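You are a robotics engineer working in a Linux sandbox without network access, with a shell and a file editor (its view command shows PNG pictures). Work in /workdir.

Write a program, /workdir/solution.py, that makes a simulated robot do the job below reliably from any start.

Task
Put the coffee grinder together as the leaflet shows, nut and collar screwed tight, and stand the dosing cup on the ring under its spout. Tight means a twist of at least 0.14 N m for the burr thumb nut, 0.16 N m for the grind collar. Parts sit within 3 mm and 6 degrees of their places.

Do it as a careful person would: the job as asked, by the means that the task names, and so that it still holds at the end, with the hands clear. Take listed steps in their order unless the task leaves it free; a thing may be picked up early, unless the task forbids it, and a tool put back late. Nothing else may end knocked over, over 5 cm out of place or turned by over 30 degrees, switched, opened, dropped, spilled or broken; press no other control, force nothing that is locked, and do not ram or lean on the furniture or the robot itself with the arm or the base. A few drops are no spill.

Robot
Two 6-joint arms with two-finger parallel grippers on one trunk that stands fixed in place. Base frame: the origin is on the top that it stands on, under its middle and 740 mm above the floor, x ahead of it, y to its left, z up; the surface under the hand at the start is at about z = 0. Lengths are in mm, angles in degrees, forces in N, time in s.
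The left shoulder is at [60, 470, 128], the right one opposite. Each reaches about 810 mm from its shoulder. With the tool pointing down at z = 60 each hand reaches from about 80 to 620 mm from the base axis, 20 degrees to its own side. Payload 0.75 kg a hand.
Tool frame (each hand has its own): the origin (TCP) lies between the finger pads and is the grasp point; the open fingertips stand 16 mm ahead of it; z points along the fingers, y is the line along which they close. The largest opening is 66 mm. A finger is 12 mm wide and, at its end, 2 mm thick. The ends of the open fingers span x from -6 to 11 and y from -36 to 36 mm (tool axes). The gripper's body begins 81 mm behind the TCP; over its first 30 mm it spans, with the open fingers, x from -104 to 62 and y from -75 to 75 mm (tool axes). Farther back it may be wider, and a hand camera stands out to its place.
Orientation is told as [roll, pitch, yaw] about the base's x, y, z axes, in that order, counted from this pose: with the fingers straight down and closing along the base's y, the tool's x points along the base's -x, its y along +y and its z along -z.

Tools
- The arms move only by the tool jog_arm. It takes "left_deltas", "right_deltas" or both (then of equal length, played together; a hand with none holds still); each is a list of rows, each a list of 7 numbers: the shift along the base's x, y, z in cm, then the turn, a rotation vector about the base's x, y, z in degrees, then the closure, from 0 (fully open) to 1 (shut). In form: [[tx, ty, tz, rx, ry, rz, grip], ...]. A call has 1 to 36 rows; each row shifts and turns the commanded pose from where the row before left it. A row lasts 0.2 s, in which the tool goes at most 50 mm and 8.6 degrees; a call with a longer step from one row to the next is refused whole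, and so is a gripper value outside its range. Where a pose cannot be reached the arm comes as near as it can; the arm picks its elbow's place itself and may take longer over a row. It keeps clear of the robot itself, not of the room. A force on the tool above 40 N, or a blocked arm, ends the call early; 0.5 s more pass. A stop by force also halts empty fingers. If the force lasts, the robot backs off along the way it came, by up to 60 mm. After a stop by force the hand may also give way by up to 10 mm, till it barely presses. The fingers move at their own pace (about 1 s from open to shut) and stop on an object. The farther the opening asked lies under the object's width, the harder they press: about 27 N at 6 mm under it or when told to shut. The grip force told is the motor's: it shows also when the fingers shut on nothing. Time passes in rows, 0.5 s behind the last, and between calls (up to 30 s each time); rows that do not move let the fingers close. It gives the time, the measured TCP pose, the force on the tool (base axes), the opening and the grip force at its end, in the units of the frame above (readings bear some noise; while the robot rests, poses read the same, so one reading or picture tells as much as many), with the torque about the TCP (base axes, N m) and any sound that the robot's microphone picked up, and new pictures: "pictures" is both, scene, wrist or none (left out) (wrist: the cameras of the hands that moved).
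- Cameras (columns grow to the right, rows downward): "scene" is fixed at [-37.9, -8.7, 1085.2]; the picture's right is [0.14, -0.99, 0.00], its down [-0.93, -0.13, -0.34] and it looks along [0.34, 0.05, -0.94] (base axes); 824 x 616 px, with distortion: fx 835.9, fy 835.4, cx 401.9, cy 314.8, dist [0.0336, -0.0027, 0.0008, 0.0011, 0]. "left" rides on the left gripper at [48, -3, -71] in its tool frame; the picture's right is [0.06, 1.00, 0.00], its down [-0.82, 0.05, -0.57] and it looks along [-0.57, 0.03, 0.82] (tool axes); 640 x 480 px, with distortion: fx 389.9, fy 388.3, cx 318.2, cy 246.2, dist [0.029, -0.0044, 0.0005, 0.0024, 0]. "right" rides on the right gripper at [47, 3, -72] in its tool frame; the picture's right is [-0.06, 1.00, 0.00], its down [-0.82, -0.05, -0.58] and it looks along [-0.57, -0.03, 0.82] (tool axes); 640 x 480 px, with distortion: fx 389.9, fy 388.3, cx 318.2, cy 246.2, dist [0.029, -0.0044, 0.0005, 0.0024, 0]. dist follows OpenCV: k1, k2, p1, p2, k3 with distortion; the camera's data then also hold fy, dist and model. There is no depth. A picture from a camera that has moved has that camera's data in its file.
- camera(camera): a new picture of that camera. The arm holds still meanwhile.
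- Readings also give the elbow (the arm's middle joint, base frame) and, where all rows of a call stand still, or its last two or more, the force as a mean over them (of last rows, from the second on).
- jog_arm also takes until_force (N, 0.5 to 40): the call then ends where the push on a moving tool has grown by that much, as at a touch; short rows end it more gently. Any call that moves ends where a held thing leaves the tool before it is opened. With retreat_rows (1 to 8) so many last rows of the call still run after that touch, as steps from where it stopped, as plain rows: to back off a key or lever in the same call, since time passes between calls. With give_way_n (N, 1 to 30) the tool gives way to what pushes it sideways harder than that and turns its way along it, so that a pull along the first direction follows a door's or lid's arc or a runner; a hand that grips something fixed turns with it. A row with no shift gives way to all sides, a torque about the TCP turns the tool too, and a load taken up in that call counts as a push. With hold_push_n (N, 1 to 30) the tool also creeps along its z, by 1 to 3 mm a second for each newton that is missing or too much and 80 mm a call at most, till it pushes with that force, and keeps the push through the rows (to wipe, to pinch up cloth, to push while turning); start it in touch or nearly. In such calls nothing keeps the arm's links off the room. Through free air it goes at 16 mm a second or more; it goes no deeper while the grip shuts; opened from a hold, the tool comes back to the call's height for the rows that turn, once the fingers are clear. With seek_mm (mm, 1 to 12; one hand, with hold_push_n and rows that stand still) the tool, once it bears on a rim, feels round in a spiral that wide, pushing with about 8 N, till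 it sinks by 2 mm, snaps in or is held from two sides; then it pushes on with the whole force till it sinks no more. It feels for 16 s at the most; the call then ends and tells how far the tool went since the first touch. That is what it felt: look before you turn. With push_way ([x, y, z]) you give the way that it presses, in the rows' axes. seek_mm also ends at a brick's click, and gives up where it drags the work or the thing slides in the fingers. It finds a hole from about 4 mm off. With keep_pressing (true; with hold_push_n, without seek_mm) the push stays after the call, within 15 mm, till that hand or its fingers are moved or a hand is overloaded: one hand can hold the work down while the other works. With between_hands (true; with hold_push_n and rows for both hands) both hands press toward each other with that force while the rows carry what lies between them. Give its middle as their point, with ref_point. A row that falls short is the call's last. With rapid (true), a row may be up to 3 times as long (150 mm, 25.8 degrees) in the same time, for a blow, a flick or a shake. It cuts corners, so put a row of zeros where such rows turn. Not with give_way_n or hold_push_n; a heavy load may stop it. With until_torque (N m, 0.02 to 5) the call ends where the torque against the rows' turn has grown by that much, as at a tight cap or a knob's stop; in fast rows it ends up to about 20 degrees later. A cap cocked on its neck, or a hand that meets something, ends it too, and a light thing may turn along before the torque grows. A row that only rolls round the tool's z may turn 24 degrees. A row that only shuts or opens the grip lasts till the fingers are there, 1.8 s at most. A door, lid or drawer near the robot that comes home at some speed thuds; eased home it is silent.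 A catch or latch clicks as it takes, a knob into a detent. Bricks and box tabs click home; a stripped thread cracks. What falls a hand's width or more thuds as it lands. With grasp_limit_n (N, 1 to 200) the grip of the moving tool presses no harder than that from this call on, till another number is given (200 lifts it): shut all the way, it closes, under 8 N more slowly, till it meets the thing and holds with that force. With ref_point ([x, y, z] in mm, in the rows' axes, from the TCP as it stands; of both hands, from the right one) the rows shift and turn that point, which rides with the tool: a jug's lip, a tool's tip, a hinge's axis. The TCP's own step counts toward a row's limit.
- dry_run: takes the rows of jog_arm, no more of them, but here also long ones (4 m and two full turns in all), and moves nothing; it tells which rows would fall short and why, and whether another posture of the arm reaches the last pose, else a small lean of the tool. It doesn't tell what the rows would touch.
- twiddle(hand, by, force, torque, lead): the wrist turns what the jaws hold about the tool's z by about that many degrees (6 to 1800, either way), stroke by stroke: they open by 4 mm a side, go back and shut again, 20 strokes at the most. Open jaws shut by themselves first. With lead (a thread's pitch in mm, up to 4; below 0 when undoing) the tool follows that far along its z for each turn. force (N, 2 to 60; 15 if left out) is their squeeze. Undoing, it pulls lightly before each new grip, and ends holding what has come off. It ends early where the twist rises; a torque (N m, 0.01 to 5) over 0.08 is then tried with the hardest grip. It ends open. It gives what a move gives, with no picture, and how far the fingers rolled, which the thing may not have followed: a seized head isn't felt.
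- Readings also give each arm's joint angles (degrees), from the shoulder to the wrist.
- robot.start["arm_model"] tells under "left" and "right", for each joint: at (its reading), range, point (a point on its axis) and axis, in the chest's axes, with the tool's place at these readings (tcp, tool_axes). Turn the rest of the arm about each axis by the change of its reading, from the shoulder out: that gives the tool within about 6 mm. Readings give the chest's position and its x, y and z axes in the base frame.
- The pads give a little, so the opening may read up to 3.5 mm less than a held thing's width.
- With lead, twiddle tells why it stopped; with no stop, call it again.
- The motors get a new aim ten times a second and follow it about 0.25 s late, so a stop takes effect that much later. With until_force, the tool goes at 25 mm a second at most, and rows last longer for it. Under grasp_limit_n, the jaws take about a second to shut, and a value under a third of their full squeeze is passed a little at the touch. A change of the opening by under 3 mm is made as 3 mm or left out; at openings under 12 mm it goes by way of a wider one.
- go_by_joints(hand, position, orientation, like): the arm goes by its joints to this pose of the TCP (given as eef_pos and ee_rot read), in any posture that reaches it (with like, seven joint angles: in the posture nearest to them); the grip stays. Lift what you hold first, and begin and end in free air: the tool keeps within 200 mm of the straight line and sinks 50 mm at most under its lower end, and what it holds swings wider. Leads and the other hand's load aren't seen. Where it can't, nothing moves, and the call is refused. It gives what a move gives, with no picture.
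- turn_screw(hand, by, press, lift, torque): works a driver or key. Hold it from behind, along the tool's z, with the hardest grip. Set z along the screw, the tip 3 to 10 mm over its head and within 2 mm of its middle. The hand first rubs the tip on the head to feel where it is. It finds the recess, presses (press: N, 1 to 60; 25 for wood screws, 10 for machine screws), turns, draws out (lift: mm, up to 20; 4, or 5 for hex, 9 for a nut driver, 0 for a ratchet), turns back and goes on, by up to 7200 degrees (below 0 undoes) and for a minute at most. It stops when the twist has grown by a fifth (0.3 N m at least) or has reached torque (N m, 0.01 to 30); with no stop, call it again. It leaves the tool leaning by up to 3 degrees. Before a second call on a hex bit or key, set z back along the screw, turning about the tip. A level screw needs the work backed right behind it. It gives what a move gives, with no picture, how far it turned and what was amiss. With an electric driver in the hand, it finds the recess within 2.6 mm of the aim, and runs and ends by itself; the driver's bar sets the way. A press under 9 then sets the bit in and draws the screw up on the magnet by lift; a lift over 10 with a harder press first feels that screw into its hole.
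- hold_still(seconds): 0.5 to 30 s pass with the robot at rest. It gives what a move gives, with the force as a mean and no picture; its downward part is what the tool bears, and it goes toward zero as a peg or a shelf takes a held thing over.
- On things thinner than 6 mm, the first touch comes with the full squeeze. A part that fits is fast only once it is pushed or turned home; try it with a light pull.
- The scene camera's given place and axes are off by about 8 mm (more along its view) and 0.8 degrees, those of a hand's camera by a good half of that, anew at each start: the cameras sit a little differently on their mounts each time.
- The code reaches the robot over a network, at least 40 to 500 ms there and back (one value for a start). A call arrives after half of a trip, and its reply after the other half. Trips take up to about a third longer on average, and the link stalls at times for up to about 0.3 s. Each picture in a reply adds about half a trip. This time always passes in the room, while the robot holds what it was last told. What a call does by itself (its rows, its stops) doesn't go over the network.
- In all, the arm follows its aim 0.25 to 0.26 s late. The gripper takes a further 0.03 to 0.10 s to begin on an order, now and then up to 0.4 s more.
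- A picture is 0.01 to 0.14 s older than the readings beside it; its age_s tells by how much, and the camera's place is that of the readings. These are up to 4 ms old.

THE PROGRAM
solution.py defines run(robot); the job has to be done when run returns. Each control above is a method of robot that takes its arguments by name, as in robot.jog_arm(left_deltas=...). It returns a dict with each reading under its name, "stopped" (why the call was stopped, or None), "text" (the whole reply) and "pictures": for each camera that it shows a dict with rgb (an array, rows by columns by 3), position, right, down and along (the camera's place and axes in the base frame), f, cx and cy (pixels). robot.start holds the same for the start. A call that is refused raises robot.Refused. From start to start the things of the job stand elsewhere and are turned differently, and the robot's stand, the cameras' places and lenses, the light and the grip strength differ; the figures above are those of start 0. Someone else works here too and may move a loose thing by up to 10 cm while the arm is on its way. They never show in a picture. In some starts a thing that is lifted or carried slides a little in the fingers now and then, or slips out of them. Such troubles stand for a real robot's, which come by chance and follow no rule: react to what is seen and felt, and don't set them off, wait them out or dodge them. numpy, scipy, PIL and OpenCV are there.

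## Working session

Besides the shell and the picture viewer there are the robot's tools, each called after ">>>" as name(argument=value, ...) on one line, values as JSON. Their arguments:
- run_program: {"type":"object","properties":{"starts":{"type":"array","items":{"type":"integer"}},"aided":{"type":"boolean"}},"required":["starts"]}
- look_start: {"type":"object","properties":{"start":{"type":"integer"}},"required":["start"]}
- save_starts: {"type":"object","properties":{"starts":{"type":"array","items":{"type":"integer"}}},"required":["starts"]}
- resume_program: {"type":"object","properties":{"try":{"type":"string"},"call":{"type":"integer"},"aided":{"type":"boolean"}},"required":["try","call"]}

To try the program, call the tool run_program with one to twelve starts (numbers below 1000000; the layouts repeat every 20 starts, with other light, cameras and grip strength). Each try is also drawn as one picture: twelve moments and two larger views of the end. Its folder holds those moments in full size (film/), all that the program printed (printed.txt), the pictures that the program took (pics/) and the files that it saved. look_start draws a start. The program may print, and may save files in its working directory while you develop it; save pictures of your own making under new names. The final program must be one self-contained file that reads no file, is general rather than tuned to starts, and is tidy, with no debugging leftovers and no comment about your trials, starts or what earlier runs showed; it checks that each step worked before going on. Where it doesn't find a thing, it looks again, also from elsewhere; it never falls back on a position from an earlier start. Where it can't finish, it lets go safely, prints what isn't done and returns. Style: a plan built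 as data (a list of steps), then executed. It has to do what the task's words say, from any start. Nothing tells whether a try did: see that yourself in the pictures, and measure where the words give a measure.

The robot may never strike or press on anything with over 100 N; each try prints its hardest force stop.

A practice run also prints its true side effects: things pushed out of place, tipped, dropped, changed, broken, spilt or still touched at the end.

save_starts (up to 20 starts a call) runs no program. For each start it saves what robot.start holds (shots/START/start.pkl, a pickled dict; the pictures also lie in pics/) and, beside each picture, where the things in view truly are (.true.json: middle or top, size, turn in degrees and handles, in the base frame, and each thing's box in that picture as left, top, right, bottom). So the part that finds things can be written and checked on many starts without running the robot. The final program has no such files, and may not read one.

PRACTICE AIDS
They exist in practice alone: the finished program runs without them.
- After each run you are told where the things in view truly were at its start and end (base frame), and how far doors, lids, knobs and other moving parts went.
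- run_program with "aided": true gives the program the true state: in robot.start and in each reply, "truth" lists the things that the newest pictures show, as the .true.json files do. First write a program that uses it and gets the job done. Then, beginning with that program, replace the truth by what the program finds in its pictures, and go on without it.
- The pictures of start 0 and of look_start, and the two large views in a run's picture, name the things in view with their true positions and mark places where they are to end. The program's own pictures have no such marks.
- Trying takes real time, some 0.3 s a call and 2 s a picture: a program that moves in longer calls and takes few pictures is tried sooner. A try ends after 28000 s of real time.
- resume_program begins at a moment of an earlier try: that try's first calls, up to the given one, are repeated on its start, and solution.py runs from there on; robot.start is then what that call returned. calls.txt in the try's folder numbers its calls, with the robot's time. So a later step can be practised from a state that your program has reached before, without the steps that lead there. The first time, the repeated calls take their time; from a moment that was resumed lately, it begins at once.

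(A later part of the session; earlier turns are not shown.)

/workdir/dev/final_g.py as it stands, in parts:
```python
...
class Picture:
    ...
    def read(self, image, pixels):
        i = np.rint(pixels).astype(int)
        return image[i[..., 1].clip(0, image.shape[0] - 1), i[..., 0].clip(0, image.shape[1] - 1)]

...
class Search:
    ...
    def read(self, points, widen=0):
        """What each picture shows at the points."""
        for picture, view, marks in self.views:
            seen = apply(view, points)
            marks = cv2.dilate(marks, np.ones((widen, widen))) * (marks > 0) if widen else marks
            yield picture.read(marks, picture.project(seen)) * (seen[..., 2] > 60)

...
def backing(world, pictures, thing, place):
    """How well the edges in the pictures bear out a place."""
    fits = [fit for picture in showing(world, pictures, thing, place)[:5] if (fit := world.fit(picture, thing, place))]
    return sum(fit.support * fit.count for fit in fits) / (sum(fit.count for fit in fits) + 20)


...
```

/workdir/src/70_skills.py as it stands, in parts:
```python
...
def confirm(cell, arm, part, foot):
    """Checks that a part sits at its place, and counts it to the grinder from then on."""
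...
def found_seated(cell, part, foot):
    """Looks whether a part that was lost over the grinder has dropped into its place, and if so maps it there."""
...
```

```bash
cd /workdir && cat src/70_skills.py; cat exp/seated.py
```

```text
# ---------------------------------------------------------------- looking

SURVEY = [((260, 380), -10, -10), ((440, 470), -150, 0), ((440, 470), -70, 0), ((370, 180), 60, 0),
          ((370, 180), -15, 0), ((370, 180), -90, 0), ((260, 120), -200, 0), ((110, 240), -30, -10),
          ((110, 240), -80, -10)]


def wake(cell):
    """Takes both arms to rest, and learns from its own fingers how each camera is mounted."""
    for arm in cell.arms.values():
        drawn_in = np.r_[arm.q[0], RESTING[arm.hand][1:]]
        arm.command(drawn_in)
        arm.move([drawn_in, RESTING[arm.hand]])
    for arm in cell.arms.values():
        place = Place(Fingers(0), np.eye(4), spread(.02, .02, .02, .02), hand=arm.hand)
        for opening, depths in ((FULL_OPENING, (-12, -6, 0, 6, 12)), (20, (0,))):
            arm.set_opening(opening)
            picture = cell.snapshot(arm)
            seen, covariance = cell.world.expect(picture, place)
            fit = locate(picture, Fingers(arm.opening), [shift(d * Z) @ seen for d in depths], covariance, keep=5)
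            note("  fingers", arm.hand, fit and fit.support)
            if fit and fit.support > .45:
                cell.world.record(picture, place, fit)
                cell.world.adjust()
        arm.set_opening(FULL_OPENING)


def survey(cell, twist):
    """Pictures of the whole table; the twist varies the views."""
    pictures = []
    for arm in cell.arms.values():
        arm.other.rest()
        side = SIDE[arm.hand]
        for (x, y), yaw, tilt in SURVEY:
            postures = [arm.rig.joints(tool_pose([x, y * side, z], (yaw + twist) * side, tilt)) for z in (320, 370)]
            for q in [q for q in postures if comfort(q) >= 0 and arm.room().clearance(q)[0] > 30][:1]:
                arm.travel(q)
                pictures.append(cell.picture(arm))
        arm.rest()
    return pictures


def picture_from(arm, target, distance, yaw, tilt):
    """A picture of a target from near this view, or None if the arm finds no such view."""
    q = viewpoint(arm, target, distance, yaw, tilt)
    if q is None:
        return None
    arm.travel(q)
    return arm.cell.picture(arm)


def view(arm, things, target, distance, yaw, tilt):
    """Looks at things from near this view; tells for each whether it shows."""
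    picture = picture_from(arm, target, distance, yaw, tilt)
    return [picture and arm.cell.world.follow(picture, thing) for thing in things]


def pictures_around(cell, spot, distance, height=0, tilt=0):
    """Pictures of what is around a spot at this height over the table, from several sides."""
    pictures, nearest = [], min(norm(spot - rig.shoulder) for rig in cell.world.rigs.values())
    for arm in cell.arms.values():
        heading = bearing(spot - arm.rig.shoulder)
        for turned in (-60, 0, 60) if norm(spot - arm.rig.shoulder) < max(400 + distance * 1.2, nearest + 50) else ():
            arm.other.rest()
            pictures.append(picture_from(arm, np.r_[spot[:2], height], distance, heading + turned, tilt))
    return list(filter(None, pictures))


def forget(thing, spot):
    note("  FORGET", thing.name, spot)
    thing.place, thing.last_spot = None, spot


def rule_out(thing):
    """Takes a thing off the map, and distrusts the spot from then on."""
    thing.misses += (thing.middle,)
    forget(thing, thing.middle)


def recover_place(cell, thing):
    """Seeks a thing that is not on the map: near where it last was, all over the table, then on the grinder."""
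    if thing.place:
        return
    last, grinder = thing.last_spot, cell.world.grinder
    searches = [(partial(pictures_around, cell, last, 330), 180, 0)] * bool(last.any())
    searches += [(partial(survey, cell, twist), 1000, 0) for twist in (20, -25)]
    searches += [(partial(pictures_around, cell, grinder.middle, 240, level), 180, level)
                 for level in Grinder.LEDGES if grinder.place and last[2] > level + 20]
    for search, within, level in searches:
        pictures = search()
        for _ in range(3):
            if not find(cell.world, pictures, thing, last, within, level):
                break
            spot = thing.middle
            if find(cell.world, pictures_around(cell, spot, 190 + thing.shape.radius, level), thing, spot, 40, level):
                note("  FOUND", thing.name, thing.middle, thing.place.pose[:3, 2], truth(cell, thing))
                return
            thing.misses += (spot,)
    raise Trouble(f"the {thing.name} is nowhere to be seen")


def review(cell):
    """Looks over the table again, and seeks the things that have been moved."""
    pictures = survey(cell, 0)
    for thing in on_table(cell.world):
        note("   backing", thing.name, backing(cell.world, pictures, thing, thing.place))
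        if backing(cell.world, pictures, thing, thing.place) < .5:
            forget(thing, thing.middle)
    for thing in cell.world.things.values():
        with suppress(Trouble):
            recover_place(cell, thing)


def measure_grinder(cell):
    """Looks at the grinder from several sides with both cameras."""
    grinder, shown = cell.world.grinder, []
    for arm in cell.arms.values():
        arm.other.rest()
        for turned, distance, tilt in ((-45, 260, 20), (45, 260, 20), (0, 230, 40)):
            target = apply(grinder.place.pose, Grinder.SEAT * Z)
            shown += view(arm, [grinder], target, distance, bearing(target - arm.rig.shoulder) + turned, tilt)
    if not any(shown):
        forget(grinder, grinder.middle)
        raise Trouble("the grinder is not where it was")


def take_stock(cell):
    """Maps the table, and the grinder from close by."""
    world = cell.world
    pictures = survey(cell, 0)
    if not find(world, pictures, world.grinder):
        pictures += survey(cell, 20)
    for thing in world.things.values():
        if not thing.place:
            find(world, pictures, thing)
    if not world.grinder.place:
        raise Trouble("the grinder is nowhere to be seen")
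    find_wall(world, pictures)
    note("MAP", world.wall, [(t.name, t.place and t.place.pose[:2, 3].round()) for t in world.things.values()])
    del pictures
    for thing in world.things.values():
        if thing.width:
            recover_place(cell, thing)
    measure_grinder(cell)


# ---------------------------------------------------------------- taking and setting down

def scout(cell, arm, part, distance, yaw, tilt):
    """Looks at a part and its surroundings before the hand goes nearer; tells whether the part shows."""
    picture = picture_from(arm, part.middle, distance + part.width / 2, yaw, tilt)
    shown = picture and cell.world.follow(picture, part)
    if picture and part.reviews < 2 and disturbed(cell.world, picture, part):
        note("DISTURBED", part.name, distance, "call", cell.robot.n)
        part.reviews += 1
        if arm.room().clearance(arm.rig.joints(shift(LIFT * Z) @ arm.tool))[0] > 15:
            arm.rise(LIFT)
        review(cell)
        raise Trouble(f"things have been moved near the {part.name}")
    return shown


def comes_loose(arm):
    """Pulls lightly upwards, and tells whether the hand gets anywhere."""
    before = arm.tool
    arm.push([arm.joints(shift(10 * Z) @ before)])
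    return arm.tool[2, 3] > before[2, 3] + 3.5


def pick(cell, part, grasp):
    arm = grasp.arm
    arm.other.rest()
    arm.set_opening(FULL_OPENING)
    pose, fallen = grasp.on(part), not upright(part.place.pose)
    hover = shift(4 * fallen * Z)
    yaw, tilt = bearing(pose[:3, 1]) - 90, max(np.arcsin(pose[2, 0]) / -DEG, 0)
    side = np.sign((bearing(part.middle - arm.rig.shoulder) - yaw + 180) % 360 - 179.9)
    views = (300, yaw + 30 * side, 0), (190, yaw + 55 * side, tilt), (160, yaw, tilt)
    shown = [scout(cell, arm, part, *each) for each in views]
    there = any(shown[1:]) and shown[-1] is not False
    if there:
        arm.set_opening(grasp.opening)
        arm.approach(grasp.on(part))
        there = cell.look(arm, part) != [False]
    if there:
        arm.glide(hover @ grasp.on(part))
        cell.look(arm, part)
        arm.settle(hover @ grasp.on(part), PINCH, .7, 1)
        if fallen:
            arm.push([arm.joints(grasp.on(part))])
        arm.set_opening(0, grasp_limit_n=part.squeeze)
        note("  grip", arm.opening, arm.reading("gripper_force"), truth(cell, part))
    if not (there and arm.grips(part)):
        arm.set_opening(grasp.opening)
        arm.withdraw()
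        rule_out(part)
        raise Trouble(f"the {part.name} is not where it was")
    part.taken_from = part.place.pose @ grasp.stance
    part.hold(arm.hand, grasp.held(part), .6 + fallen, 1)
    cell.look(arm, part)
    if part.taken_from[2, 3] > 100 and not comes_loose(arm):
        let_go(arm, part)
        raise Trouble(f"the {part.name} is stuck on the grinder")
    arm.rise(LIFT)
    check_hold(arm, part)
    note("  held", arm.opening, truth(cell, part))


def check_hold(arm, part, *others):
    """Feels whether the part is still in the hand, and looks how it sits there."""
    if not arm.grips(part):
        raise Trouble(f"the {part.name} has slipped from the {arm.hand} hand")
    return arm.cell.look(arm, *others, part)


def regain(cell):
    """After a mishap: notes what has left a hand."""
    for arm in cell.arms.values():
        part = arm.load
        if part and not arm.grips(part):
            forget(part, apply(arm.tool, PINCH))
            part.left_by = arm, arm.q
            arm.set_opening(FULL_OPENING)


def let_go(arm, part, pressing=True):
    """Stops pressing, opens the fingers, leaving the part where it is, and backs the hand off."""
    pose, part.left_by = arm.tool @ part.place.pose, (arm, arm.q)
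    if pressing:
        arm.push([arm.q])
    arm.set_opening(part.width + 7)
    part.put(pose, SEATED, LOOSE)
    arm.glide(arm.tool @ shift(-BACK * Z))


def set_down(arm, part):
    """Puts the held part on a free spot of the table, as nearly upright as the grip allows, or else back."""
    choices = *table_goals(arm.cell.world, part), [table_goal(part.taken_from)]
    options = (best_course(arm, part, inv(part.place.pose), goals) for goals in choices)
    course = next((course for effort, course in options if np.isfinite(effort)), None)
    if course is None:
        raise Trouble(f"there is no place to set the {part.name} down")
    high, low, spot = course.way
    note("SET DOWN", part.name, course.base.place.pose[:3, 3], course.base.place.pose[:3, 2])
    arm.travel(arm.joints(course.tool(high)))
    check_hold(arm, part)
    course.glide(low, 2, 1.5)
    course.press(spot - 4 * unit(low))
    check_hold(arm, part)
    let_go(arm, part)
    if upright(course.base.place.pose):
        part.put(shift(part.place.pose[:3, 3] * (1, 1, 0)), spread(3, .2, .2, .01))
    else:
        arm.snags.append(arm.q)
        arm.withdraw()
        forget(part, part.middle)


def set_aside(cell, part, goals, makeshift):
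    """Moves a part to a clear spot, and keeps it on the map; tells whether a hand could take it."""
    grasp = choose_grasp(cell, part, goals, makeshift)
    if grasp:
        note("MAKE ROOM", part.name, makeshift, grasp.opening - part.width - 18)
        part.times_moved += 1
        try:
            pick(cell, part, grasp)
            set_down(grasp.arm, part)
        finally:
            regain(cell)
            recover_place(cell, part)
    return bool(grasp)


def make_room(cell, part):
    """Sets aside a part that only a makeshift grasp reaches, or a part that crowds it.

    If neither can be done, the part is likely not where it seemed.
    """
    world = cell.world
    itself = [(part, goals, True) for goals in table_goals(world, part)]
    others = [(other, next(table_goals(world, other)), False) for other in neighbours(world, part, 110) if other.width]
    moves = others + itself if upright(part.place.pose) else itself + others
    if not any(set_aside(cell, *move) for move in sorted(moves, key=lambda move: move[0].times_moved)):
        rule_out(part)
        raise Trouble(f"neither hand can take the {part.name}")


def fetch(cell, part, goals):
    """Gets a part into a hand that can bring it to one of the goals, by way of the table if need be."""
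    for _ in range(4):
        recover_place(cell, part)
        if not part.place.hand:
            part.righting = len(part.handles) > 1 and not upright(part.place.pose)
            choices = [] if part.righting else goals, *table_goals(cell.world, part)
            grasp = next(filter(None, (choose_grasp(cell, part, some) for some in choices)), None)
            if grasp is None:
                make_room(cell, part)
                continue
            pick(cell, part, grasp)
        arm = cell.arms[part.place.hand]
        effort, course = best_course(arm, part, inv(part.place.pose), goals)
        if np.isfinite(effort) and not part.righting:
            return course
        set_down(arm, part)
    raise Trouble(f"neither hand can bring the {part.name} to its place")


# ---------------------------------------------------------------- fitting parts

@dataclass
class Seat:
    """A part's place in the grinder's frame. Its foot passes a loose mouth, then the rim of the close fit."""
    foot: np.ndarray
    rim: float
    mouth: float

    def at(self, height):
        return np.r_[self.foot[:2], height]

    def goals(self, grinder, twist=0):
        heights = (grinder.shape.height + 25, self.mouth + 7, self.foot[2])
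        return [Goal(grinder, np.array([self.at(z) for z in heights]), twist)]


def jostle(thing):
    """Allows for a small slide of a thing that has been touched."""
    thing.put(thing.place.pose, spread(1, .01, .01, .5))


def line_up(cell, course, foot):
    """Holds a part over its place, measures it against the grinder with both cameras, and brings it near."""
    arm, part, grinder = course.arm, course.part, cell.world.grinder
    arm.other.rest()
    arm.travel(arm.joints(course.tool(course.way[0])))
    shown = check_hold(arm, part, grinder)[:1]
    target = apply(grinder.place.pose, (course.way[0] + foot) / 2)
    heading = bearing(target - arm.other.rig.shoulder)
    to_closing_line = (bearing(arm.tool[:3, 1]) - heading + 90) % 180 - 90
    arm.other.set_opening(FULL_OPENING)
    shown += view(arm.other, [grinder, part], target, 220, heading + to_closing_line / 2, 35)[:1]
    arm.other.rest()
    if not any(shown):
        forget(grinder, target)
        raise Trouble("the grinder is not where it was")
    course.glide(foot, 1.5, 2)
    check_hold(arm, part, grinder)
    note("  lined up", course.foot, shown, truth(cell, part))


def enter(cell, course, seat):
    """Presses a part's foot into the opening of its seat. If it slides off on the rim, it is set on anew."""
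    beside = 0 * Z
    for _ in range(4):
        course.glide(seat.at(seat.rim + 2.5) - beside / 5, .45, 1)
        course.press(seat.at(seat.rim - 4.5) - beside / 5)
        beside = (course.foot - seat.foot) * (1, 1, 0)
        if course.foot[2] < seat.rim - 2 or norm(beside) < 1.8:
< truncated lines 360-378 >
... course.foot[2] > max((height + target) / 2, depth + 1):
            stalls += 1
            check_hold(arm, part)
    check_hold(arm, part)
    jostle(cell.world.grinder)
    note("  lowered", course.foot, stalls, truth(cell, part))
    if course.foot[2] > max(deep_enough, (seat.rim + depth) / 2):
        arm.snags.append(arm.q)
        arm.rise(course.way[0][2] - course.foot[2])
        raise Trouble(f"the {part.name} does not go in")


def glances(arm, part):
    """Looks at a part on the grinder from where the hand is, then from other sides.

    Yields each picture, and whether the part shows in it.
    """
    world, target = arm.cell.world, part.middle
    for each, turned in [(arm, 0), *product((arm, arm.other), (45, -45))]:
        if turned:
            each.other.rest()
            each.set_opening(FULL_OPENING)
            picture = picture_from(each, target, 170, bearing(target - each.rig.shoulder) + turned, 25)
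        else:
            picture = arm.cell.picture(arm)
        if picture:
            world.follow(picture, world.grinder)
            yield picture, world.follow(picture, part)


def sits(cell, part, foot):
    """Whether the map has a part at this place of the grinder."""
    placed = inv(cell.world.grinder.place.pose) @ part.place.pose
    note("  sits", part.name, placed[:3, 3] - foot, between(placed[:3, 2], Z), truth(cell, part))
    return not part.place.hand and norm(placed[:3, 3] - foot) < 2.8 and between(placed[:3, 2], Z) < 6


def confirm(cell, arm, part, foot):
    """Checks that a part sits at its place, and counts it to the grinder from then on."""
    world, spring = cell.world, isinstance(part.shape, Coil)
    part.put(world.grinder.place.pose @ shift(foot), SEATED, None if spring else LOOSE)
    arm.set_opening(FULL_OPENING)
    seen, evidence = False, 0
    for picture, shown in glances(arm, part):
        evidence += coil_evidence(world, picture, part) if spring else 1
        if shown and evidence > 0:
            seen = True
            if sits(cell, part, foot):
                world.count_to_grinder(part, foot)
                return
    if not seen:
        forget(part, part.middle)
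    raise Trouble(f"the {part.name} does not sit right")


def found_seated(cell, part, foot):
    """Looks whether a part that was lost over the grinder has dropped into its place, and if so maps it there."""
    if part.place or part.last_spot[2] < Grinder.FLOOR:
        return False
    world, grinder = cell.world, cell.world.grinder
    pictures = pictures_around(cell, grinder.place.pose[:3, 3], 190, foot[2] + part.shape.centre[2], 25)
    part.put(grinder.place.pose @ shift(foot), SEATED, LOOSE)
    for picture in pictures:
        world.follow(picture, grinder)
    part.put(grinder.place.pose @ shift(foot), SEATED, LOOSE)
    note("  SEATED?", part.name, len(pictures), backing(world, pictures, part, part.place), [f and (round(f.support, 2), f.count) for f in (world.fit(p, part) for p in pictures)])
    if backing(world, pictures, part, part.place) < .56:
        part.place = None
    return bool(part.place)


def insert(cell, part, seat):
    if found_seated(cell, part, seat.foot):
        confirm(cell, cell.arms["right"], part, seat.foot)
        return
    course = fetch(cell, part, seat.goals(cell.world.grinder))
    lower(cell, course, seat)
    let_go(course.arm, part)
    confirm(cell, course.arm, part, seat.foot)


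def look_for_lid(cell, lid, seat):
    """Seeks the lid on the hopper: in its seat, or overturned on the rim."""
    world, grinder = cell.world, cell.world.grinder
    pictures = pictures_around(cell, grinder.place.pose[:3, 3], 190, seat.rim, 25)
    lid.place = None
    for picture in pictures:
        world.follow(picture, grinder)
    overturned = shift((seat.rim + LID_SHOULDER) * Z) @ turn(Y, 180)
    places = [Place(LID, grinder.place.pose @ shift(seat.foot), LOOSE)]
    places += [at_rest(lid, grinder.place.pose @ shift(spot) @ overturned)
               for spot in (0 * Z, *circle(0 * Z, 12, 8)[:, :3])]
    merits = [backing(world, pictures, lid, place) for place in places]
    note("  LID", len(pictures), np.array(merits))
    if max(merits) > .55:
        lid.place = places[np.argmax(merits)]
        sight_in_all(world, pictures, lid)
    else:
        forget(lid, grinder.place.pose[:3, 3])


def keep_lid_on(cell, lid, seat):
    """The lid lies loose, so it is looked at once more, and put on again if it has come off."""
    if not lid.place or lid.middle[2] > Grinder.FLOOR:
        look_for_lid(cell, lid, seat)
    if not (lid.place and sits(cell, lid, seat.foot)):
        insert(cell, lid, seat)


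# ---------------------------------------------------------------- screwing

@dataclass
class Thread:
    """A thread on the grinder's axis, whose last turns are made in steps split this finely.

    It is tight once, in so many grips, the twist has been up by rise (N m) over so many steps.
    """
    start: Seat
    end: float
    pitch: float
    split: int
    rise: float
    steps: int
    grips: int


FIRST_TURN, MOST_RISE = 96, .27


def start_thread(cell, part, thread):
    """Sets a part on its thread, gives it a first turn and pulls lightly to see that it has caught."""
    seat = thread.start
    course = fetch(cell, part, seat.goals(cell.world.grinder, FIRST_TURN))
    arm = course.arm
    if seat.rim - seat.foot[2] > 3:
        lower(cell, course, seat)
    else:
        line_up(cell, course, seat.at(seat.mouth + 7))
        course.glide(seat.at(seat.rim + 2.5), .45, 1)
        course.press(seat.foot - 3 * Z)
        course.rub(seat.foot - 3 * Z, 1.2)
    arm.anchor()
    foot = course.foot
    arm.push([arm.joints(course.tool(foot - 3 * Z, angle)) for angle in range(6, FIRST_TURN + 1, 6)])
    note("   turned", course.foot, arm.opening)
    course.spin -= FIRST_TURN
    course.press(course.foot + 7 * Z)
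    jostle(cell.world.grinder)
    check_hold(arm, part)
    note("   pulled", course.foot, truth(cell, part))
    if course.foot[2] > seat.foot[2] + 3.5:
        arm.rise(course.way[0][2] - course.foot[2])
        raise Trouble(f"the {part.name} has not caught its thread")
    let_go(arm, part)
    part.put(cell.world.grinder.place.pose @ shift(seat.foot), SEATED, LOOSE)


def height_on_axis(cell, part):
    """How high a part sits on the grinder's axis; infinite if it is elsewhere."""
    if not part.place or part.place.hand:
        return np.inf
    placed = inv(cell.world.grinder.place.pose) @ part.place.pose
    return placed[2, 3] if norm(placed[:2, 3]) < 4 and between(placed[:3, 2], Z) < 12 else np.inf


def take_up(cell, part, thread, stroke):
    """Takes a new grip on a part that is on its thread, at the start of a stroke."""
    arm, grinder = stroke.arm, cell.world.grinder
    jostle(grinder)
    part.put(grinder.place.pose @ shift(stroke.height * Z), SEATED, LOOSE)
    shown = cell.look(arm, grinder, part)[1]
    note("   ", truth(cell, part))
    if shown is not False and height_on_axis(cell, part) < thread.start.rim + 2:
        stroke.height = max(height_on_axis(cell, part), thread.end)
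        arm.settle(stroke.tool(stroke.spins[0]), PINCH, .8, 1.2)
        arm.set_opening(0, grasp_limit_n=part.squeeze)
        if arm.grips(part):
            return
    arm.set_opening(part.width + 10)
    raise Trouble(f"the {part.name} is not on its thread")


def bites(stroke, thread, usual, rises, split):
    """Turns step by step, and stops where the twist has risen over its usual values."""
    for twist, easy in zip(stroke.twists(split), np.repeat(usual, split)):
        rises.append(twist - easy)
        if rises[-1] > MOST_RISE or sum(rises[-thread.steps:]) > thread.rise * thread.steps:
            note("  BITE", np.array(rises[-thread.steps:]))
            rises.clear()
            return True
    note("  rises", np.array(rises[-len(usual) * split:]))
    return False


def tighten(cell, part, thread):
    """Turns a part down its thread, stroke by stroke, until it is tight."""
    stroke = best_stroke(cell, part, height_on_axis(cell, part), thread.end)
    arm, first, last = stroke.arm, *stroke.spins[[0, -1]]
    note("STROKE", arm.hand, between(stroke.grip[:3, 2], -Z), first - last)
    arm.other.rest()
    arm.set_opening(part.width + 10)
    arm.approach(stroke.tool(first))
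    cell.look(arm, cell.world.grinder, part)
    arm.glide(stroke.tool(first))
    easy, rises, tight, sink = [list(stroke.twists())], [], 0, thread.pitch * (first - last) / 360
    for _ in range(int(2 * (stroke.height - thread.end) / sink) + 10):
        arm.move(stroke.postures(stroke.spin, first))
        take_up(cell, part, thread, stroke)
        left, usual = stroke.height - thread.end, np.median(easy, axis=0)
        if left < sink + 1.5:
            tight += bites(stroke, thread, usual, rises, thread.split) and left < sink + 1
        elif len(easy) > 2:
            arm.push(stroke.postures(first, last), 20)
        elif not bites(stroke, thread, usual, rises, 1):
            easy.append(usual + rises[-len(usual):])
        note("  stroke", stroke.height, apply(inv(cell.world.grinder.place.pose) @ arm.tool, PINCH), arm.opening, arm.reading("gripper_force"), truth(cell, part))
        arm.set_opening(part.width + 10)
        if tight >= thread.grips and left < 1:
            jostle(cell.world.grinder)
            arm.glide(arm.tool @ shift(-BACK * Z))
            confirm(cell, arm, part, thread.end * Z)
            return
        stroke.height = max(stroke.height - sink, thread.end)
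    raise Trouble(f"the {part.name} does not come tight")


def look_over(cell, part):
    """Measures the grinder anew, which may have slid, and then a part that should sit on its axis."""
    grinder = cell.world.grinder
    grinder.put(grinder.place.pose, 1.5 * SHOVED)
    measure_grinder(cell)
    part.put(grinder.place.pose @ shift(part.place.pose[2, 3] * Z), SEATED, LOOSE)
    if not any(shown for _, shown in glances(cell.arms["right"], part)):
        forget(part, part.middle)


def screw_on(cell, part, thread):
    foot = np.clip(part.last_spot[2] - part.shape.centre[2], thread.end, thread.start.foot[2]) * Z
    if found_seated(cell, part, foot) or part.place and not part.place.hand and part.middle[2] > Grinder.FLOOR:
        look_over(cell, part)
    if height_on_axis(cell, part) > thread.start.rim + 2:
        start_thread(cell, part, thread)
    tighten(cell, part, thread)


# ---------------------------------------------------------------- the cup

def cup_goals(cell, cup):
    """The ways in under the spout that are clear for the cup."""
    grinder, room = cell.world.grinder, planning_room(cell.arms["left"], cup, FULL_OPENING)
    over, ways = Grinder.RING + 5 * Z, []
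    for side in (-Y, X, -X, unit(X - Y), unit(-X - Y)):
        way = np.array([over + 55 * side + 30 * Z, over + 55 * side, over + 28 * side, over, Grinder.RING])
        if room.distance(apply(grinder.place.pose, way[:3, None] + cup.shape.skin)).min() > 3:
            ways.append(way)
    return [Goal(grinder, way) for way in ways]


def off_ring(cell, cup):
    """How far the cup stands from the middle of the ring; infinite unless a hand has left it standing."""
    if not (cup.left_by and cup.place) or cup.place.hand or not upright(cup.place.pose):
        return np.inf
    return norm((inv(cell.world.grinder.place.pose) @ cup.place.pose)[:2, 3] - Grinder.RING[:2])


def bring_cup(cell, cup):
    course = fetch(cell, cup, cup_goals(cell, cup))
    line_up(cell, course, course.way[1])
    course.glide(course.way[-2], 1, 1.5)
    check_hold(course.arm, cup, cell.world.grinder)
    return course


def retake_cup(cell, cup):
    """Grips the cup as it left the hand; if it stands just there, the errors of the arm cancel when it is shifted."""
    grinder, (arm, q) = cell.world.grinder, cup.left_by
    pose = shift(-Z) @ arm.rig.tool(q)
    strayed = apply(cup.place.pose, cup.pinch * Z) - apply(pose, PINCH)
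    pose = shift(strayed * (norm(strayed) > 6)) @ pose
    arm.other.rest()
    arm.set_opening(cup.width + 7)
    arm.approach(pose)
    arm.glide(pose @ shift(-10 * Z))
    arm.settle(pose, PINCH, .7, 1)
    arm.set_opening(0, grasp_limit_n=cup.squeeze)
    if not arm.grips(cup):
        arm.set_opening(cup.width + 7)
        arm.withdraw()
        rule_out(cup)
        raise Trouble("the cup is not where it was")
    spin = bearing(cup.place.pose[:3, 0]) - bearing(grinder.place.pose[:3, 0])
    cup.hold(arm.hand, inv(arm.tool) @ cup.place.pose, .6, 1)
    note("  retaken", arm.opening, truth(cell, cup))
    arm.rise(3.5)
    return Course(arm, cup, grinder, None, spin)


def stand_cup(cell, cup):
    """Stands the cup on the ring and measures it against the ring from several sides. A new try shifts it."""
    grinder = cell.world.grinder
    recover_place(cell, cup)
    course = retake_cup(cell, cup) if off_ring(cell, cup) < 45 else bring_cup(cell, cup)
    course.glide(Grinder.RING + 1.6 * Z, .45, .9)
    note("  settled", course.foot - Grinder.RING)
    let_go(course.arm, cup, pressing=False)
    jostle(grinder)
    cup.put(grinder.place.pose @ shift(Grinder.RING), spread(3, .5, .2, .01), None)
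    course.arm.set_opening(FULL_OPENING)
    sightings = 0
    for _, shown in glances(course.arm, cup):
        note("  cup seen", shown, (inv(grinder.place.pose) @ cup.place.pose)[:3, 3] - Grinder.RING, truth(cell, cup))
        if (sightings := sightings + bool(shown)) == 3:
            break
    if not sightings:
        forget(cup, cup.middle)
    if off_ring(cell, cup) > 1.6:
        raise Trouble("the cup does not stand in the middle of the ring")
# test harness: looks at each empty seat, then lets the part go into it; no tightening
STAGED=set()
def slip(cell,arm,part):
    STAGED.add(part.name);arm.push([arm.q]);arm.set_opening(part.width+7);arm.play([arm.aim]*5);arm.glide(arm.tool@shift(-32*Z));arm.set_opening(0)
    note('STAGED',part.name);raise Trouble('staged slip')
_enter,_let_go=enter,let_go
def enter(cell,course,seat):
    _enter(cell,course,seat)
    if course.part.name in {'spring 3','cone burr','ring burr'}-STAGED:slip(cell,course.arm,course.part)
def let_go(arm,part,pressing=True):
    if part.name in {'thumb nut','collar'}-STAGED and apply(arm.tool,PINCH)[2]>150:slip(arm.cell,arm,part)
    _let_go(arm,part,pressing)
def tighten(cell,part,thread):
    note('WOULD TIGHTEN',height_on_axis(cell,part));cell.world.count_to_grinder(part,height_on_axis(cell,part)*Z)
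def go(rec):
    cell=Cell(rec)
    for k,st in enumerate(PLAN[:10]):
        if k>=4:
            part=cell.world.things[st.part];d=st.details[0];keep_=part.place,part.last_spot
            part.place,part.last_spot=None,200*Z;note('EMPTY')
            if found_seated(cell,part,(d.foot if st.skill is insert else d.start.foot)+4*Z*(k==9)):note('FALSE POSITIVE')
            part.place,part.last_spot=keep_
        if k<9 and (t:=perform(cell,st,3)):print('failed',st.task,t);break
```

```bash
cd /workdir && python3 - <<'E'
p='src/70_skills.py'
s=open(p).read()
a='''    if backing(world, pictures, part, part.place) < .56:
        part.place = None
'''
b='''    if backing(world, pictures, part, part.place) < (.36 if isinstance(part.shape, Coil) else .56):
        part.place = None
'''
assert s.count(a)==1
s=s.replace(a,b)
a='''    if found_seated(cell, part, seat.foot):
        confirm(cell, cell.arms["right"], part, seat.foot)
        return
'''
b='''    if found_seated(cell, part, seat.foot):
        with suppress(Trouble):
            confirm(cell, cell.arms["right"], part, seat.foot)
            return
'''
assert s.count(a)==1
s=s.replace(a,b)
open(p,'w').write(s)
E
python3 build.py final && python3 dev/lint.py; awk 'length>120' solution.py; grep -c 'note(' solution.py; python3 -c "import solution; print('ok', len(solution.PLAN))"; cp solution.py dev/final_h.py; cp -r src dev/src_s16 2>/dev/null; diff dev/final_g.py dev/final_h.py; wc -l solution.py
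```

```text
unused eye in edges 250
unused eye in edges 382
0
ok 13
1832,1834c1832,1833
<     if grinder.place and last[2] > Grinder.FLOOR:
<         searches += [(partial(pictures_around, cell, grinder.middle, 240, level), 180, level)
<                      for level in Grinder.LEDGES]
---
>     searches += [(partial(pictures_around, cell, grinder.middle, 240, level), 180, level)
>                  for level in Grinder.LEDGES if grinder.place and last[2] > level + 20]
1961a1961
>             part.left_by = arm, arm.q
2163a2164,2178
> def found_seated(cell, part, foot):
>     """Looks whether a part that was lost over the grinder has dropped into its place, and if so maps it there."""
>     if part.place or part.last_spot[2] < Grinder.FLOOR:
>         return False
>     world, grinder = cell.world, cell.world.grinder
>     pictures = pictures_around(cell, grinder.place.pose[:3, 3], 190, foot[2] + part.shape.centre[2], 25)
>     part.put(grinder.place.pose @ shift(foot), SEATED, LOOSE)
>     for picture in pictures:
>         world.follow(picture, grinder)
>     part.put(grinder.place.pose @ shift(foot), SEATED, LOOSE)
>     if backing(world, pictures, part, part.place) < (.36 if isinstance(part.shape, Coil) else .56):
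>         part.place = None
>     return bool(part.place)
> 
> 
2164a2180,2183
>     if found_seated(cell, part, seat.foot):
>         with suppress(Trouble):
>             confirm(cell, cell.arms["right"], part, seat.foot)
>             return
2219c2238
<     """Sets a part on its thread, gives it a first turn and pulls to see that it has caught."""
---
>     """Sets a part on its thread, gives it a first turn and pulls lightly to see that it has caught."""
2234c2253
<     course.press(course.foot + 10 * Z)
---
>     course.press(course.foot + 7 * Z)
2319c2338,2339
<     if part.place and not part.place.hand and part.middle[2] > Grinder.FLOOR:
---
>     foot = np.clip(part.last_spot[2] - part.shape.centre[2], thread.end, thread.start.foot[2]) * Z
>     if found_seated(cell, part, foot) or part.place and not part.place.hand and part.middle[2] > Grinder.FLOOR:
2340,2341c2360,2361
<     """How far the cup stands from the middle of the ring; infinite if it is not let go or not on the map."""
<     if not (cup.left_by and cup.place) or cup.place.hand:
---
>     """How far the cup stands from the middle of the ring; infinite unless a hand has left it standing."""
>     if not (cup.left_by and cup.place) or cup.place.hand or not upright(cup.place.pose):
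2355,2356c2375,2376
<     """Grips the cup just as it was let go, so that the errors of the arm cancel when it is shifted."""
<     arm, q = cup.left_by
---
>     """Grips the cup as it left the hand; if it stands just there, the errors of the arm cancel when it is shifted."""
>     grinder, (arm, q) = cell.world.grinder, cup.left_by
2357a2378,2379
>     strayed = apply(cup.place.pose, cup.pinch * Z) - apply(pose, PINCH)
>     pose = shift(strayed * (norm(strayed) > 6)) @ pose
2368a2391
>     spin = bearing(cup.place.pose[:3, 0]) - bearing(grinder.place.pose[:3, 0])
2371c2394
<     return Course(arm, cup, cell.world.grinder, None, 0)
---
>     return Course(arm, cup, grinder, None, spin)
2377c2400,2401
<     course = retake_cup(cell, cup) if off_ring(cell, cup) < 15 else bring_cup(cell, cup)
---
>     recover_place(cell, cup)
>     course = retake_cup(cell, cup) if off_ring(cell, cup) < 45 else bring_cup(cell, cup)
2492 solution.py
```

>>> run_program(starts=[500,501,503,505,506,509,510,513,515,516,527,528])

```text
start 500: the program ran to its end; ended at 1961 s after 1192 calls; force stops 0; side effects: none; picture: runs/079_start500/film.png
truly, at the start (base frame, mm): coffee grinder middle [281.0, -39.0, 85.0], turned -88.0 degrees; burr spring middle [383.0, 88.0, 13.0], turned 110.0 degrees; burr spring middle [274.0, 100.0, 13.0], turned 157.0 degrees; burr spring middle [311.0, 175.0, 13.0], turned 147.0 degrees; cone burr middle [140.0, 113.0, 17.0], turned 33.0 degrees; ring burr middle [229.0, 424.0, 15.0], turned -87.0 degrees; bean hopper middle [499.0, -72.0, 34.0], turned 159.0 degrees; hopper lid middle [399.0, -363.0, 14.0], turned 127.0 degrees; dosing cup middle [483.0, -216.0, 29.0], turned 134.0 degrees; burr thumb nut middle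 [245.0, 135.0, 8.0], turned -128.0 degrees; grind collar middle [274.0, -246.0, 26.0], turned -84.0 degrees; spring block middle [370.0, 225.0, 8.0], turned -90.0 degrees; grinder leaflet middle [567.0, 273.0, 133.0], turned -100.0 degrees
truly, at the end (base frame, mm): coffee grinder middle [281.0, -39.0, 85.0], turned -88.0 degrees; bean hopper middle [309.0, -39.0, 211.0], turned 177.0 degrees; hopper lid middle [309.0, -39.0, 252.0], turned 167.0 degrees; dosing cup middle [216.0, -42.0, 39.0], turned 112.0 degrees; grind collar middle [309.0, -38.0, 163.0], turned -53.0 degrees; spring block middle [370.0, 225.0, 8.0], turned -90.0 degrees; grinder leaflet middle [567.0, 273.0, 133.0], turned -100.0 degrees
The grinder is assembled and the cup stands under its spout.

start 501: the program ran to its end; ended at 1728 s after 1077 calls; force stops 0; side effects: none; picture: runs/079_start501/film.png
truly, at the start (base frame, mm): coffee grinder middle [305.0, -6.0, 85.0], turned -28.0 degrees; burr spring middle [294.0, 322.0, 13.0], turned -25.0 degrees; burr spring middle [272.0, 194.0, 13.0], turned -6.0 degrees; burr spring middle [136.0, 216.0, 13.0], turned 62.0 degrees; cone burr middle [161.0, 25.0, 17.0], turned -107.0 degrees; ring burr middle [52.0, 301.0, 15.0], turned 162.0 degrees; bean hopper middle [313.0, -330.0, 34.0], turned 167.0 degrees; hopper lid middle [258.0, -241.0, 14.0], turned -22.0 degrees; dosing cup middle [130.0, -288.0, 29.0], turned -30.0 degrees; burr thumb nut middle [384.0, 170.0, 8.0], turned 177.0 degrees; grind collar middle [498.0, -146.0, 26.0], turned -133.0 degrees; spring block middle [320.0, 225.0, 8.0], turned -90.0 degrees; grinder leaflet middle [551.0, 272.0, 133.0], turned -86.0 degrees
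truly, at the end (base frame, mm): coffee grinder middle [304.0, -6.0, 85.0], turned -29.0 degrees; bean hopper middle [318.0, 18.0, 211.0], turned -164.0 degrees; hopper lid middle [318.0, 18.0, 252.0], turned 84.0 degrees; dosing cup middle [272.0, -63.0, 39.0], turned 78.0 degrees; grind collar middle [318.0, 18.0, 163.0], turned -68.0 degrees; spring block middle [320.0, 225.0, 8.0], turned -90.0 degrees; grinder leaflet middle [551.0, 272.0, 133.0], turned -86.0 degrees
The grinder is assembled and the cup stands under its spout.

start 503: the program ran to its end; ended at 2000 s after 1191 calls; force stops 0; side effects: none; picture: runs/079_start503/film.png
truly, at the start (base frame, mm): coffee grinder middle [284.0, -73.0, 85.0], turned 89.0 degrees; burr spring middle [201.0, 145.0, 13.0], turned -70.0 degrees; burr spring middle [313.0, 63.0, 13.0], turned -62.0 degrees; burr spring middle [427.0, -77.0, 13.0], turned 118.0 degrees; cone burr middle [346.0, 128.0, 17.0], turned -64.0 degrees; ring burr middle [268.0, 253.0, 15.0], turned 108.0 degrees; bean hopper middle [408.0, -328.0, 34.0], turned -88.0 degrees; hopper lid middle [198.0, -262.0, 14.0], turned -58.0 degrees; dosing cup middle [206.0, 87.0, 29.0], turned -11.0 degrees; burr thumb nut middle [279.0, 102.0, 8.0], turned -136.0 degrees; grind collar middle [515.0, -58.0, 26.0], turned -37.0 degrees; spring block middle [420.0, 225.0, 8.0], turned -90.0 degrees
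truly, at the end (base frame, mm): coffee grinder middle [284.0, -74.0, 85.0], turned 88.0 degrees; bean hopper middle [256.0, -74.0, 211.0], turned -42.0 degrees; hopper lid middle [256.0, -74.0, 252.0], turned -47.0 degrees; dosing cup middle [349.0, -76.0, 39.0], turned 152.0 degrees; grind collar middle [256.0, -73.0, 163.0], turned -5.0 degrees; spring block middle [420.0, 225.0, 8.0], turned -90.0 degrees
The grinder is assembled and the cup stands under its spout.

start 505: the program ran to its end; ended at 2037 s after 1186 calls; force stops 0; side effects: none; picture: runs/079_start505/film.png
truly, at the start (base frame, mm): coffee grinder middle [307.0, 47.0, 85.0], turned -89.0 degrees; burr spring middle [470.0, 117.0, 13.0], turned 57.0 degrees; burr spring middle [501.0, 138.0, 13.0], turned 99.0 degrees; burr spring middle [344.0, 175.0, 13.0], turned -84.0 degrees; cone burr middle [291.0, 498.0, 17.0], turned 132.0 degrees; ring burr middle [393.0, 450.0, 15.0], turned -32.0 degrees; bean hopper middle [443.0, -147.0, 34.0], turned -16.0 degrees; hopper lid middle [433.0, -255.0, 14.0], turned 11.0 degrees; dosing cup middle [259.0, -266.0, 29.0], turned -135.0 degrees; burr thumb nut middle [480.0, 325.0, 8.0], turned -12.0 degrees; grind collar middle [484.0, -3.0, 26.0], turned -61.0 degrees; spring block middle [420.0, 275.0, 8.0], turned -90.0 degrees; grinder leaflet middle [632.0, 393.0, 133.0], turned -88.0 degrees
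truly, at the end (base frame, mm): coffee grinder middle [307.0, 47.0, 85.0], turned -89.0 degrees; bean hopper middle [335.0, 48.0, 211.0], turned 6.0 degrees; hopper lid middle [335.0, 47.0, 252.0], turned -27.0 degrees; dosing cup middle [242.0, 46.0, 39.0], turned -178.0 degrees; grind collar middle [335.0, 48.0, 163.0], turned -57.0 degrees; spring block middle [420.0, 275.0, 8.0], turned -90.0 degrees
The grinder is assembled and the cup stands under its spout.

start 506: the program ran to its end; ended at 2060 s after 1251 calls; force stops 0; side effects: none; picture: runs/079_start506/film.png
truly, at the start (base frame, mm): coffee grinder middle [326.0, -40.0, 85.0], turned -120.0 degrees; burr spring middle [453.0, 124.0, 13.0], turned 81.0 degrees; burr spring middle [411.0, 427.0, 13.0], turned 166.0 degrees; burr spring middle [497.0, 199.0, 13.0], turned -37.0 degrees; cone burr middle [171.0, 366.0, 17.0], turned 7.0 degrees; ring burr middle [272.0, 285.0, 15.0], turned -17.0 degrees; bean hopper middle [210.0, -383.0, 34.0], turned 22.0 degrees; hopper lid middle [220.0, -270.0, 14.0], turned 27.0 degrees; dosing cup middle [547.0, -11.0, 29.0], turned 143.0 degrees; burr thumb nut middle [244.0, 159.0, 8.0], turned -89.0 degrees; grind collar middle [527.0, -135.0, 26.0], turned 174.0 degrees; spring block middle [420.0, 225.0, 8.0], turned -90.0 degrees; grinder leaflet middle [644.0, 327.0, 133.0], turned -86.0 degrees
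truly, at the end (base frame, mm): coffee grinder middle [326.0, -40.0, 85.0], turned -120.0 degrees; bean hopper middle [350.0, -55.0, 211.0], turned 166.0 degrees; hopper lid middle [350.0, -55.0, 252.0], turned 31.0 degrees; dosing cup middle [270.0, -8.0, 39.0], turned 171.0 degrees; grind collar middle [350.0, -54.0, 163.0], turned -148.0 degrees; spring block middle [420.0, 225.0, 8.0], turned -90.0 degrees
The grinder is assembled and the cup stands under its spout.

start 509: the program ran to its end; ended at 2182 s after 1342 calls; force stops 0; side effects: none; picture: runs/079_start509/film.png
truly, at the start (base frame, mm): coffee grinder middle [235.0, -11.0, 85.0], turned 95.0 degrees; burr spring middle [112.0, 265.0, 13.0], turned 3.0 degrees; burr spring middle [265.0, 232.0, 13.0], turned 158.0 degrees; burr spring middle [189.0, 134.0, 13.0], turned 52.0 degrees; cone burr middle [331.0, 399.0, 17.0], turned 170.0 degrees; ring burr middle [238.0, 317.0, 15.0], turned 59.0 degrees; bean hopper middle [233.0, -412.0, 34.0], turned 39.0 degrees; hopper lid middle [171.0, -186.0, 14.0], turned 61.0 degrees; dosing cup middle [-2.0, -136.0, 29.0], turned -59.0 degrees; burr thumb nut middle [243.0, 142.0, 8.0], turned 48.0 degrees; grind collar middle [318.0, -165.0, 26.0], turned -167.0 degrees; spring block middle [320.0, 225.0, 8.0], turned -90.0 degrees; grinder leaflet middle [517.0, 329.0, 133.0], turned -94.0 degrees
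truly, at the end (base frame, mm): coffee grinder middle [243.0, -33.0, 85.0], turned 83.0 degrees; bean hopper middle [216.0, -29.0, 211.0], turned 92.0 degrees; hopper lid middle [216.0, -28.0, 252.0], turned 65.0 degrees; dosing cup middle [307.0, -40.0, 39.0], turned 3.0 degrees; grind collar middle [216.0, -29.0, 163.0], turned -142.0 degrees; spring block middle [320.0, 225.0, 8.0], turned -90.0 degrees; grinder leaflet middle [517.0, 329.0, 133.0], turned -94.0 degrees
The grinder is assembled and the cup stands under its spout.

start 510: the program ran to its end; ended at 2138 s after 1164 calls; force stops 0; side effects: none; picture: runs/079_start510/film.png
truly, at the start (base frame, mm): coffee grinder middle [362.0, 50.0, 85.0], turned -90.0 degrees; burr spring middle [541.0, 65.0, 13.0], turned 61.0 degrees; burr spring middle [389.0, -56.0, 13.0], turned -175.0 degrees; burr spring middle [348.0, 169.0, 13.0], turned 47.0 degrees; cone burr middle [178.0, 98.0, 17.0], turned -175.0 degrees; ring burr middle [400.0, 471.0, 15.0], turned -56.0 degrees; bean hopper middle [193.0, -174.0, 34.0], turned -176.0 degrees; hopper lid middle [338.0, -152.0, 14.0], turned -56.0 degrees; dosing cup middle [366.0, -334.0, 29.0], turned -29.0 degrees; burr thumb nut middle [473.0, 248.0, 8.0], turned 154.0 degrees; grind collar middle [508.0, -81.0, 26.0], turned -9.0 degrees; spring block middle [420.0, 275.0, 8.0], turned -90.0 degrees
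truly, at the end (base frame, mm): coffee grinder middle [363.0, 49.0, 85.0], turned -90.0 degrees; bean hopper middle [391.0, 48.0, 211.0], turned -151.0 degrees; hopper lid middle [390.0, 48.0, 252.0], turned -38.0 degrees; dosing cup middle [297.0, 48.0, 39.0], turned -38.0 degrees; grind collar middle [391.0, 49.0, 163.0], turned 13.0 degrees; spring block middle [420.0, 275.0, 8.0], turned -90.0 degrees
The grinder is assembled and the cup stands under its spout.

start 513: the program ran to its end; ended at 2137 s after 1260 calls; force stops 0; side effects: none; picture: runs/079_start513/film.png
truly, at the start (base frame, mm): coffee grinder middle [502.0, -21.0, 85.0], turned 72.0 degrees; burr spring middle [326.0, 189.0, 13.0], turned -24.0 degrees; burr spring middle [236.0, 234.0, 13.0], turned -171.0 degrees; burr spring middle [254.0, 299.0, 13.0], turned -171.0 degrees; cone burr middle [434.0, 367.0, 17.0], turned 132.0 degrees; ring burr middle [266.0, 133.0, 15.0], turned 13.0 degrees; bean hopper middle [453.0, -193.0, 34.0], turned -118.0 degrees; hopper lid middle [422.0, -311.0, 14.0], turned -2.0 degrees; dosing cup middle [279.0, -88.0, 29.0], turned 111.0 degrees; burr thumb nut middle [352.0, 4.0, 8.0], turned 164.0 degrees; grind collar middle [197.0, -240.0, 26.0], turned -62.0 degrees; spring block middle [420.0, 225.0, 8.0], turned -90.0 degrees; grinder leaflet middle [650.0, 307.0, 133.0], turned -94.0 degrees
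truly, at the end (base frame, mm): coffee grinder middle [502.0, -20.0, 85.0], turned 72.0 degrees; bean hopper middle [476.0, -12.0, 211.0], turned -59.0 degrees; hopper lid middle [475.0, -12.0, 252.0], turned -65.0 degrees; dosing cup middle [565.0, -40.0, 39.0], turned 81.0 degrees; grind collar middle [476.0, -12.0, 163.0], turned -116.0 degrees; spring block middle [420.0, 225.0, 8.0], turned -90.0 degrees
The grinder is assembled and the cup stands under its spout.

start 515: the program ran to its end; ended at 2405 s after 1259 calls; force stops 0; side effects: none; picture: runs/079_start515/film.png
truly, at the start (base frame, mm): coffee grinder middle [241.0, -151.0, 85.0], turned -75.0 degrees; burr spring middle [314.0, 224.0, 13.0], turned -35.0 degrees; burr spring middle [342.0, 125.0, 13.0], turned 92.0 degrees; cone burr middle [170.0, 169.0, 17.0], turned 113.0 degrees; ring burr middle [458.0, 37.0, 15.0], turned -68.0 degrees; bean hopper middle [462.0, -235.0, 34.0], turned 96.0 degrees; hopper lid middle [230.0, -304.0, 14.0], turned -173.0 degrees; dosing cup middle [427.0, -135.0, 29.0], turned -180.0 degrees; burr thumb nut middle [351.0, 1.0, 8.0], turned 79.0 degrees; grind collar middle [335.0, -365.0, 26.0], turned -19.0 degrees; grinder leaflet middle [579.0, 310.0, 133.0], turned -91.0 degrees; spring block middle [420.0, 175.0, 8.0], turned -90.0 degrees
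truly, at the end (base frame, mm): coffee grinder middle [239.0, -150.0, 85.0], turned -77.0 degrees; bean hopper middle [266.0, -144.0, 211.0], turned 123.0 degrees; hopper lid middle [266.0, -144.0, 252.0], turned -162.0 degrees; dosing cup middle [176.0, -164.0, 39.0], turned 64.0 degrees; grind collar middle [267.0, -143.0, 163.0], turned 26.0 degrees; grinder leaflet middle [579.0, 310.0, 133.0], turned -91.0 degrees; spring block middle [420.0, 175.0, 8.0], turned -90.0 degrees
The grinder is assembled and the cup stands under its spout.

start 516: the program ran to its end; ended at 1743 s after 1153 calls; force stops 0; side effects: none; picture: runs/079_start516/film.png
truly, at the start (base frame, mm): coffee grinder middle [219.0, 111.0, 85.0], turned -18.0 degrees; burr spring middle [400.0, -85.0, 13.0], turned 1.0 degrees; burr spring middle [385.0, 198.0, 13.0], turned -22.0 degrees; burr spring middle [493.0, 114.0, 13.0], turned -2.0 degrees; cone burr middle [243.0, -110.0, 17.0], turned -8.0 degrees; ring burr middle [394.0, 362.0, 15.0], turned 177.0 degrees; bean hopper middle [120.0, -278.0, 34.0], turned -48.0 degrees; hopper lid middle [633.0, -78.0, 14.0], turned 100.0 degrees; dosing cup middle [419.0, -151.0, 29.0], turned 102.0 degrees; burr thumb nut middle [453.0, 14.0, 8.0], turned 44.0 degrees; grind collar middle [395.0, -283.0, 26.0], turned 30.0 degrees; spring block middle [420.0, 225.0, 8.0], turned -90.0 degrees
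truly, at the end (base frame, mm): coffee grinder middle [216.0, 110.0, 85.0], turned -20.0 degrees; bean hopper middle [225.0, 136.0, 211.0], turned -140.0 degrees; hopper lid middle [225.0, 136.0, 252.0], turned 140.0 degrees; dosing cup middle [194.0, 49.0, 39.0], turned 135.0 degrees; grind collar middle [225.0, 137.0, 163.0], turned 179.0 degrees; spring block middle [420.0, 225.0, 8.0], turned -90.0 degrees; grinder leaflet middle [584.0, 385.0, 133.0], turned -97.0 degrees
The grinder is assembled and the cup stands under its spout.

start 527: the program ran to its end; ended at 1853 s after 1138 calls; force stops 0; side effects: none; picture: runs/079_start527/film.png
truly, at the start (base frame, mm): coffee grinder middle [236.0, 122.0, 85.0], turned -83.0 degrees; burr spring middle [351.0, 1.0, 13.0], turned 18.0 degrees; burr spring middle [263.0, 412.0, 13.0], turned -123.0 degrees; burr spring middle [74.0, 186.0, 13.0], turned 146.0 degrees; cone burr middle [403.0, 187.0, 17.0], turned -166.0 degrees; ring burr middle [255.0, 509.0, 15.0], turned 93.0 degrees; bean hopper middle [296.0, -283.0, 34.0], turned -1.0 degrees; hopper lid middle [390.0, -142.0, 14.0], turned 74.0 degrees; dosing cup middle [459.0, 21.0, 29.0], turned 126.0 degrees; burr thumb nut middle [232.0, 294.0, 8.0], turned 71.0 degrees; grind collar middle [274.0, -130.0, 26.0], turned -81.0 degrees; spring block middle [320.0, 325.0, 8.0], turned -90.0 degrees; grinder leaflet middle [555.0, 370.0, 133.0], turned -91.0 degrees
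truly, at the end (base frame, mm): coffee grinder middle [237.0, 121.0, 85.0], turned -83.0 degrees; bean hopper middle [265.0, 124.0, 211.0], turned 116.0 degrees; hopper lid middle [265.0, 124.0, 252.0], turned 166.0 degrees; dosing cup middle [173.0, 112.0, 39.0], turned 115.0 degrees; grind collar middle [264.0, 125.0, 163.0], turned -61.0 degrees; spring block middle [320.0, 325.0, 8.0], turned -90.0 degrees; grinder leaflet middle [555.0, 370.0, 133.0], turned -91.0 degrees
The grinder is assembled and the cup stands under its spout.

start 528: the program ran to its end; ended at 2068 s after 1165 calls; force stops 0; side effects: none; picture: runs/079_start528/film.png
truly, at the start (base frame, mm): coffee grinder middle [281.0, 126.0, 85.0], turned -99.0 degrees; burr spring middle [131.0, 157.0, 13.0], turned -73.0 degrees; burr spring middle [420.0, 255.0, 13.0], turned 22.0 degrees; burr spring middle [245.0, 251.0, 13.0], turned 69.0 degrees; cone burr middle [455.0, 39.0, 17.0], turned 112.0 degrees; ring burr middle [219.0, 335.0, 15.0], turned 49.0 degrees; bean hopper middle [473.0, -166.0, 34.0], turned -17.0 degrees; hopper lid middle [192.0, -186.0, 14.0], turned -132.0 degrees; dosing cup middle [336.0, -13.0, 29.0], turned 95.0 degrees; burr thumb nut middle [310.0, -83.0, 8.0], turned 39.0 degrees; grind collar middle [335.0, -178.0, 26.0], turned 108.0 degrees; spring block middle [370.0, 325.0, 8.0], turned -90.0 degrees; grinder leaflet middle [592.0, 385.0, 133.0], turned -88.0 degrees
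truly, at the end (base frame, mm): coffee grinder middle [282.0, 126.0, 85.0], turned -99.0 degrees; bean hopper middle [310.0, 122.0, 211.0], turned -35.0 degrees; hopper lid middle [310.0, 122.0, 252.0], turned -106.0 degrees; dosing cup middle [217.0, 137.0, 39.0], turned 61.0 degrees; grind collar middle [309.0, 122.0, 163.0], turned 123.0 degrees; spring block middle [370.0, 325.0, 8.0], turned -90.0 degrees; grinder leaflet middle [592.0, 385.0, 133.0], turned -88.0 degrees
The grinder is assembled and the cup stands under its spout.
```

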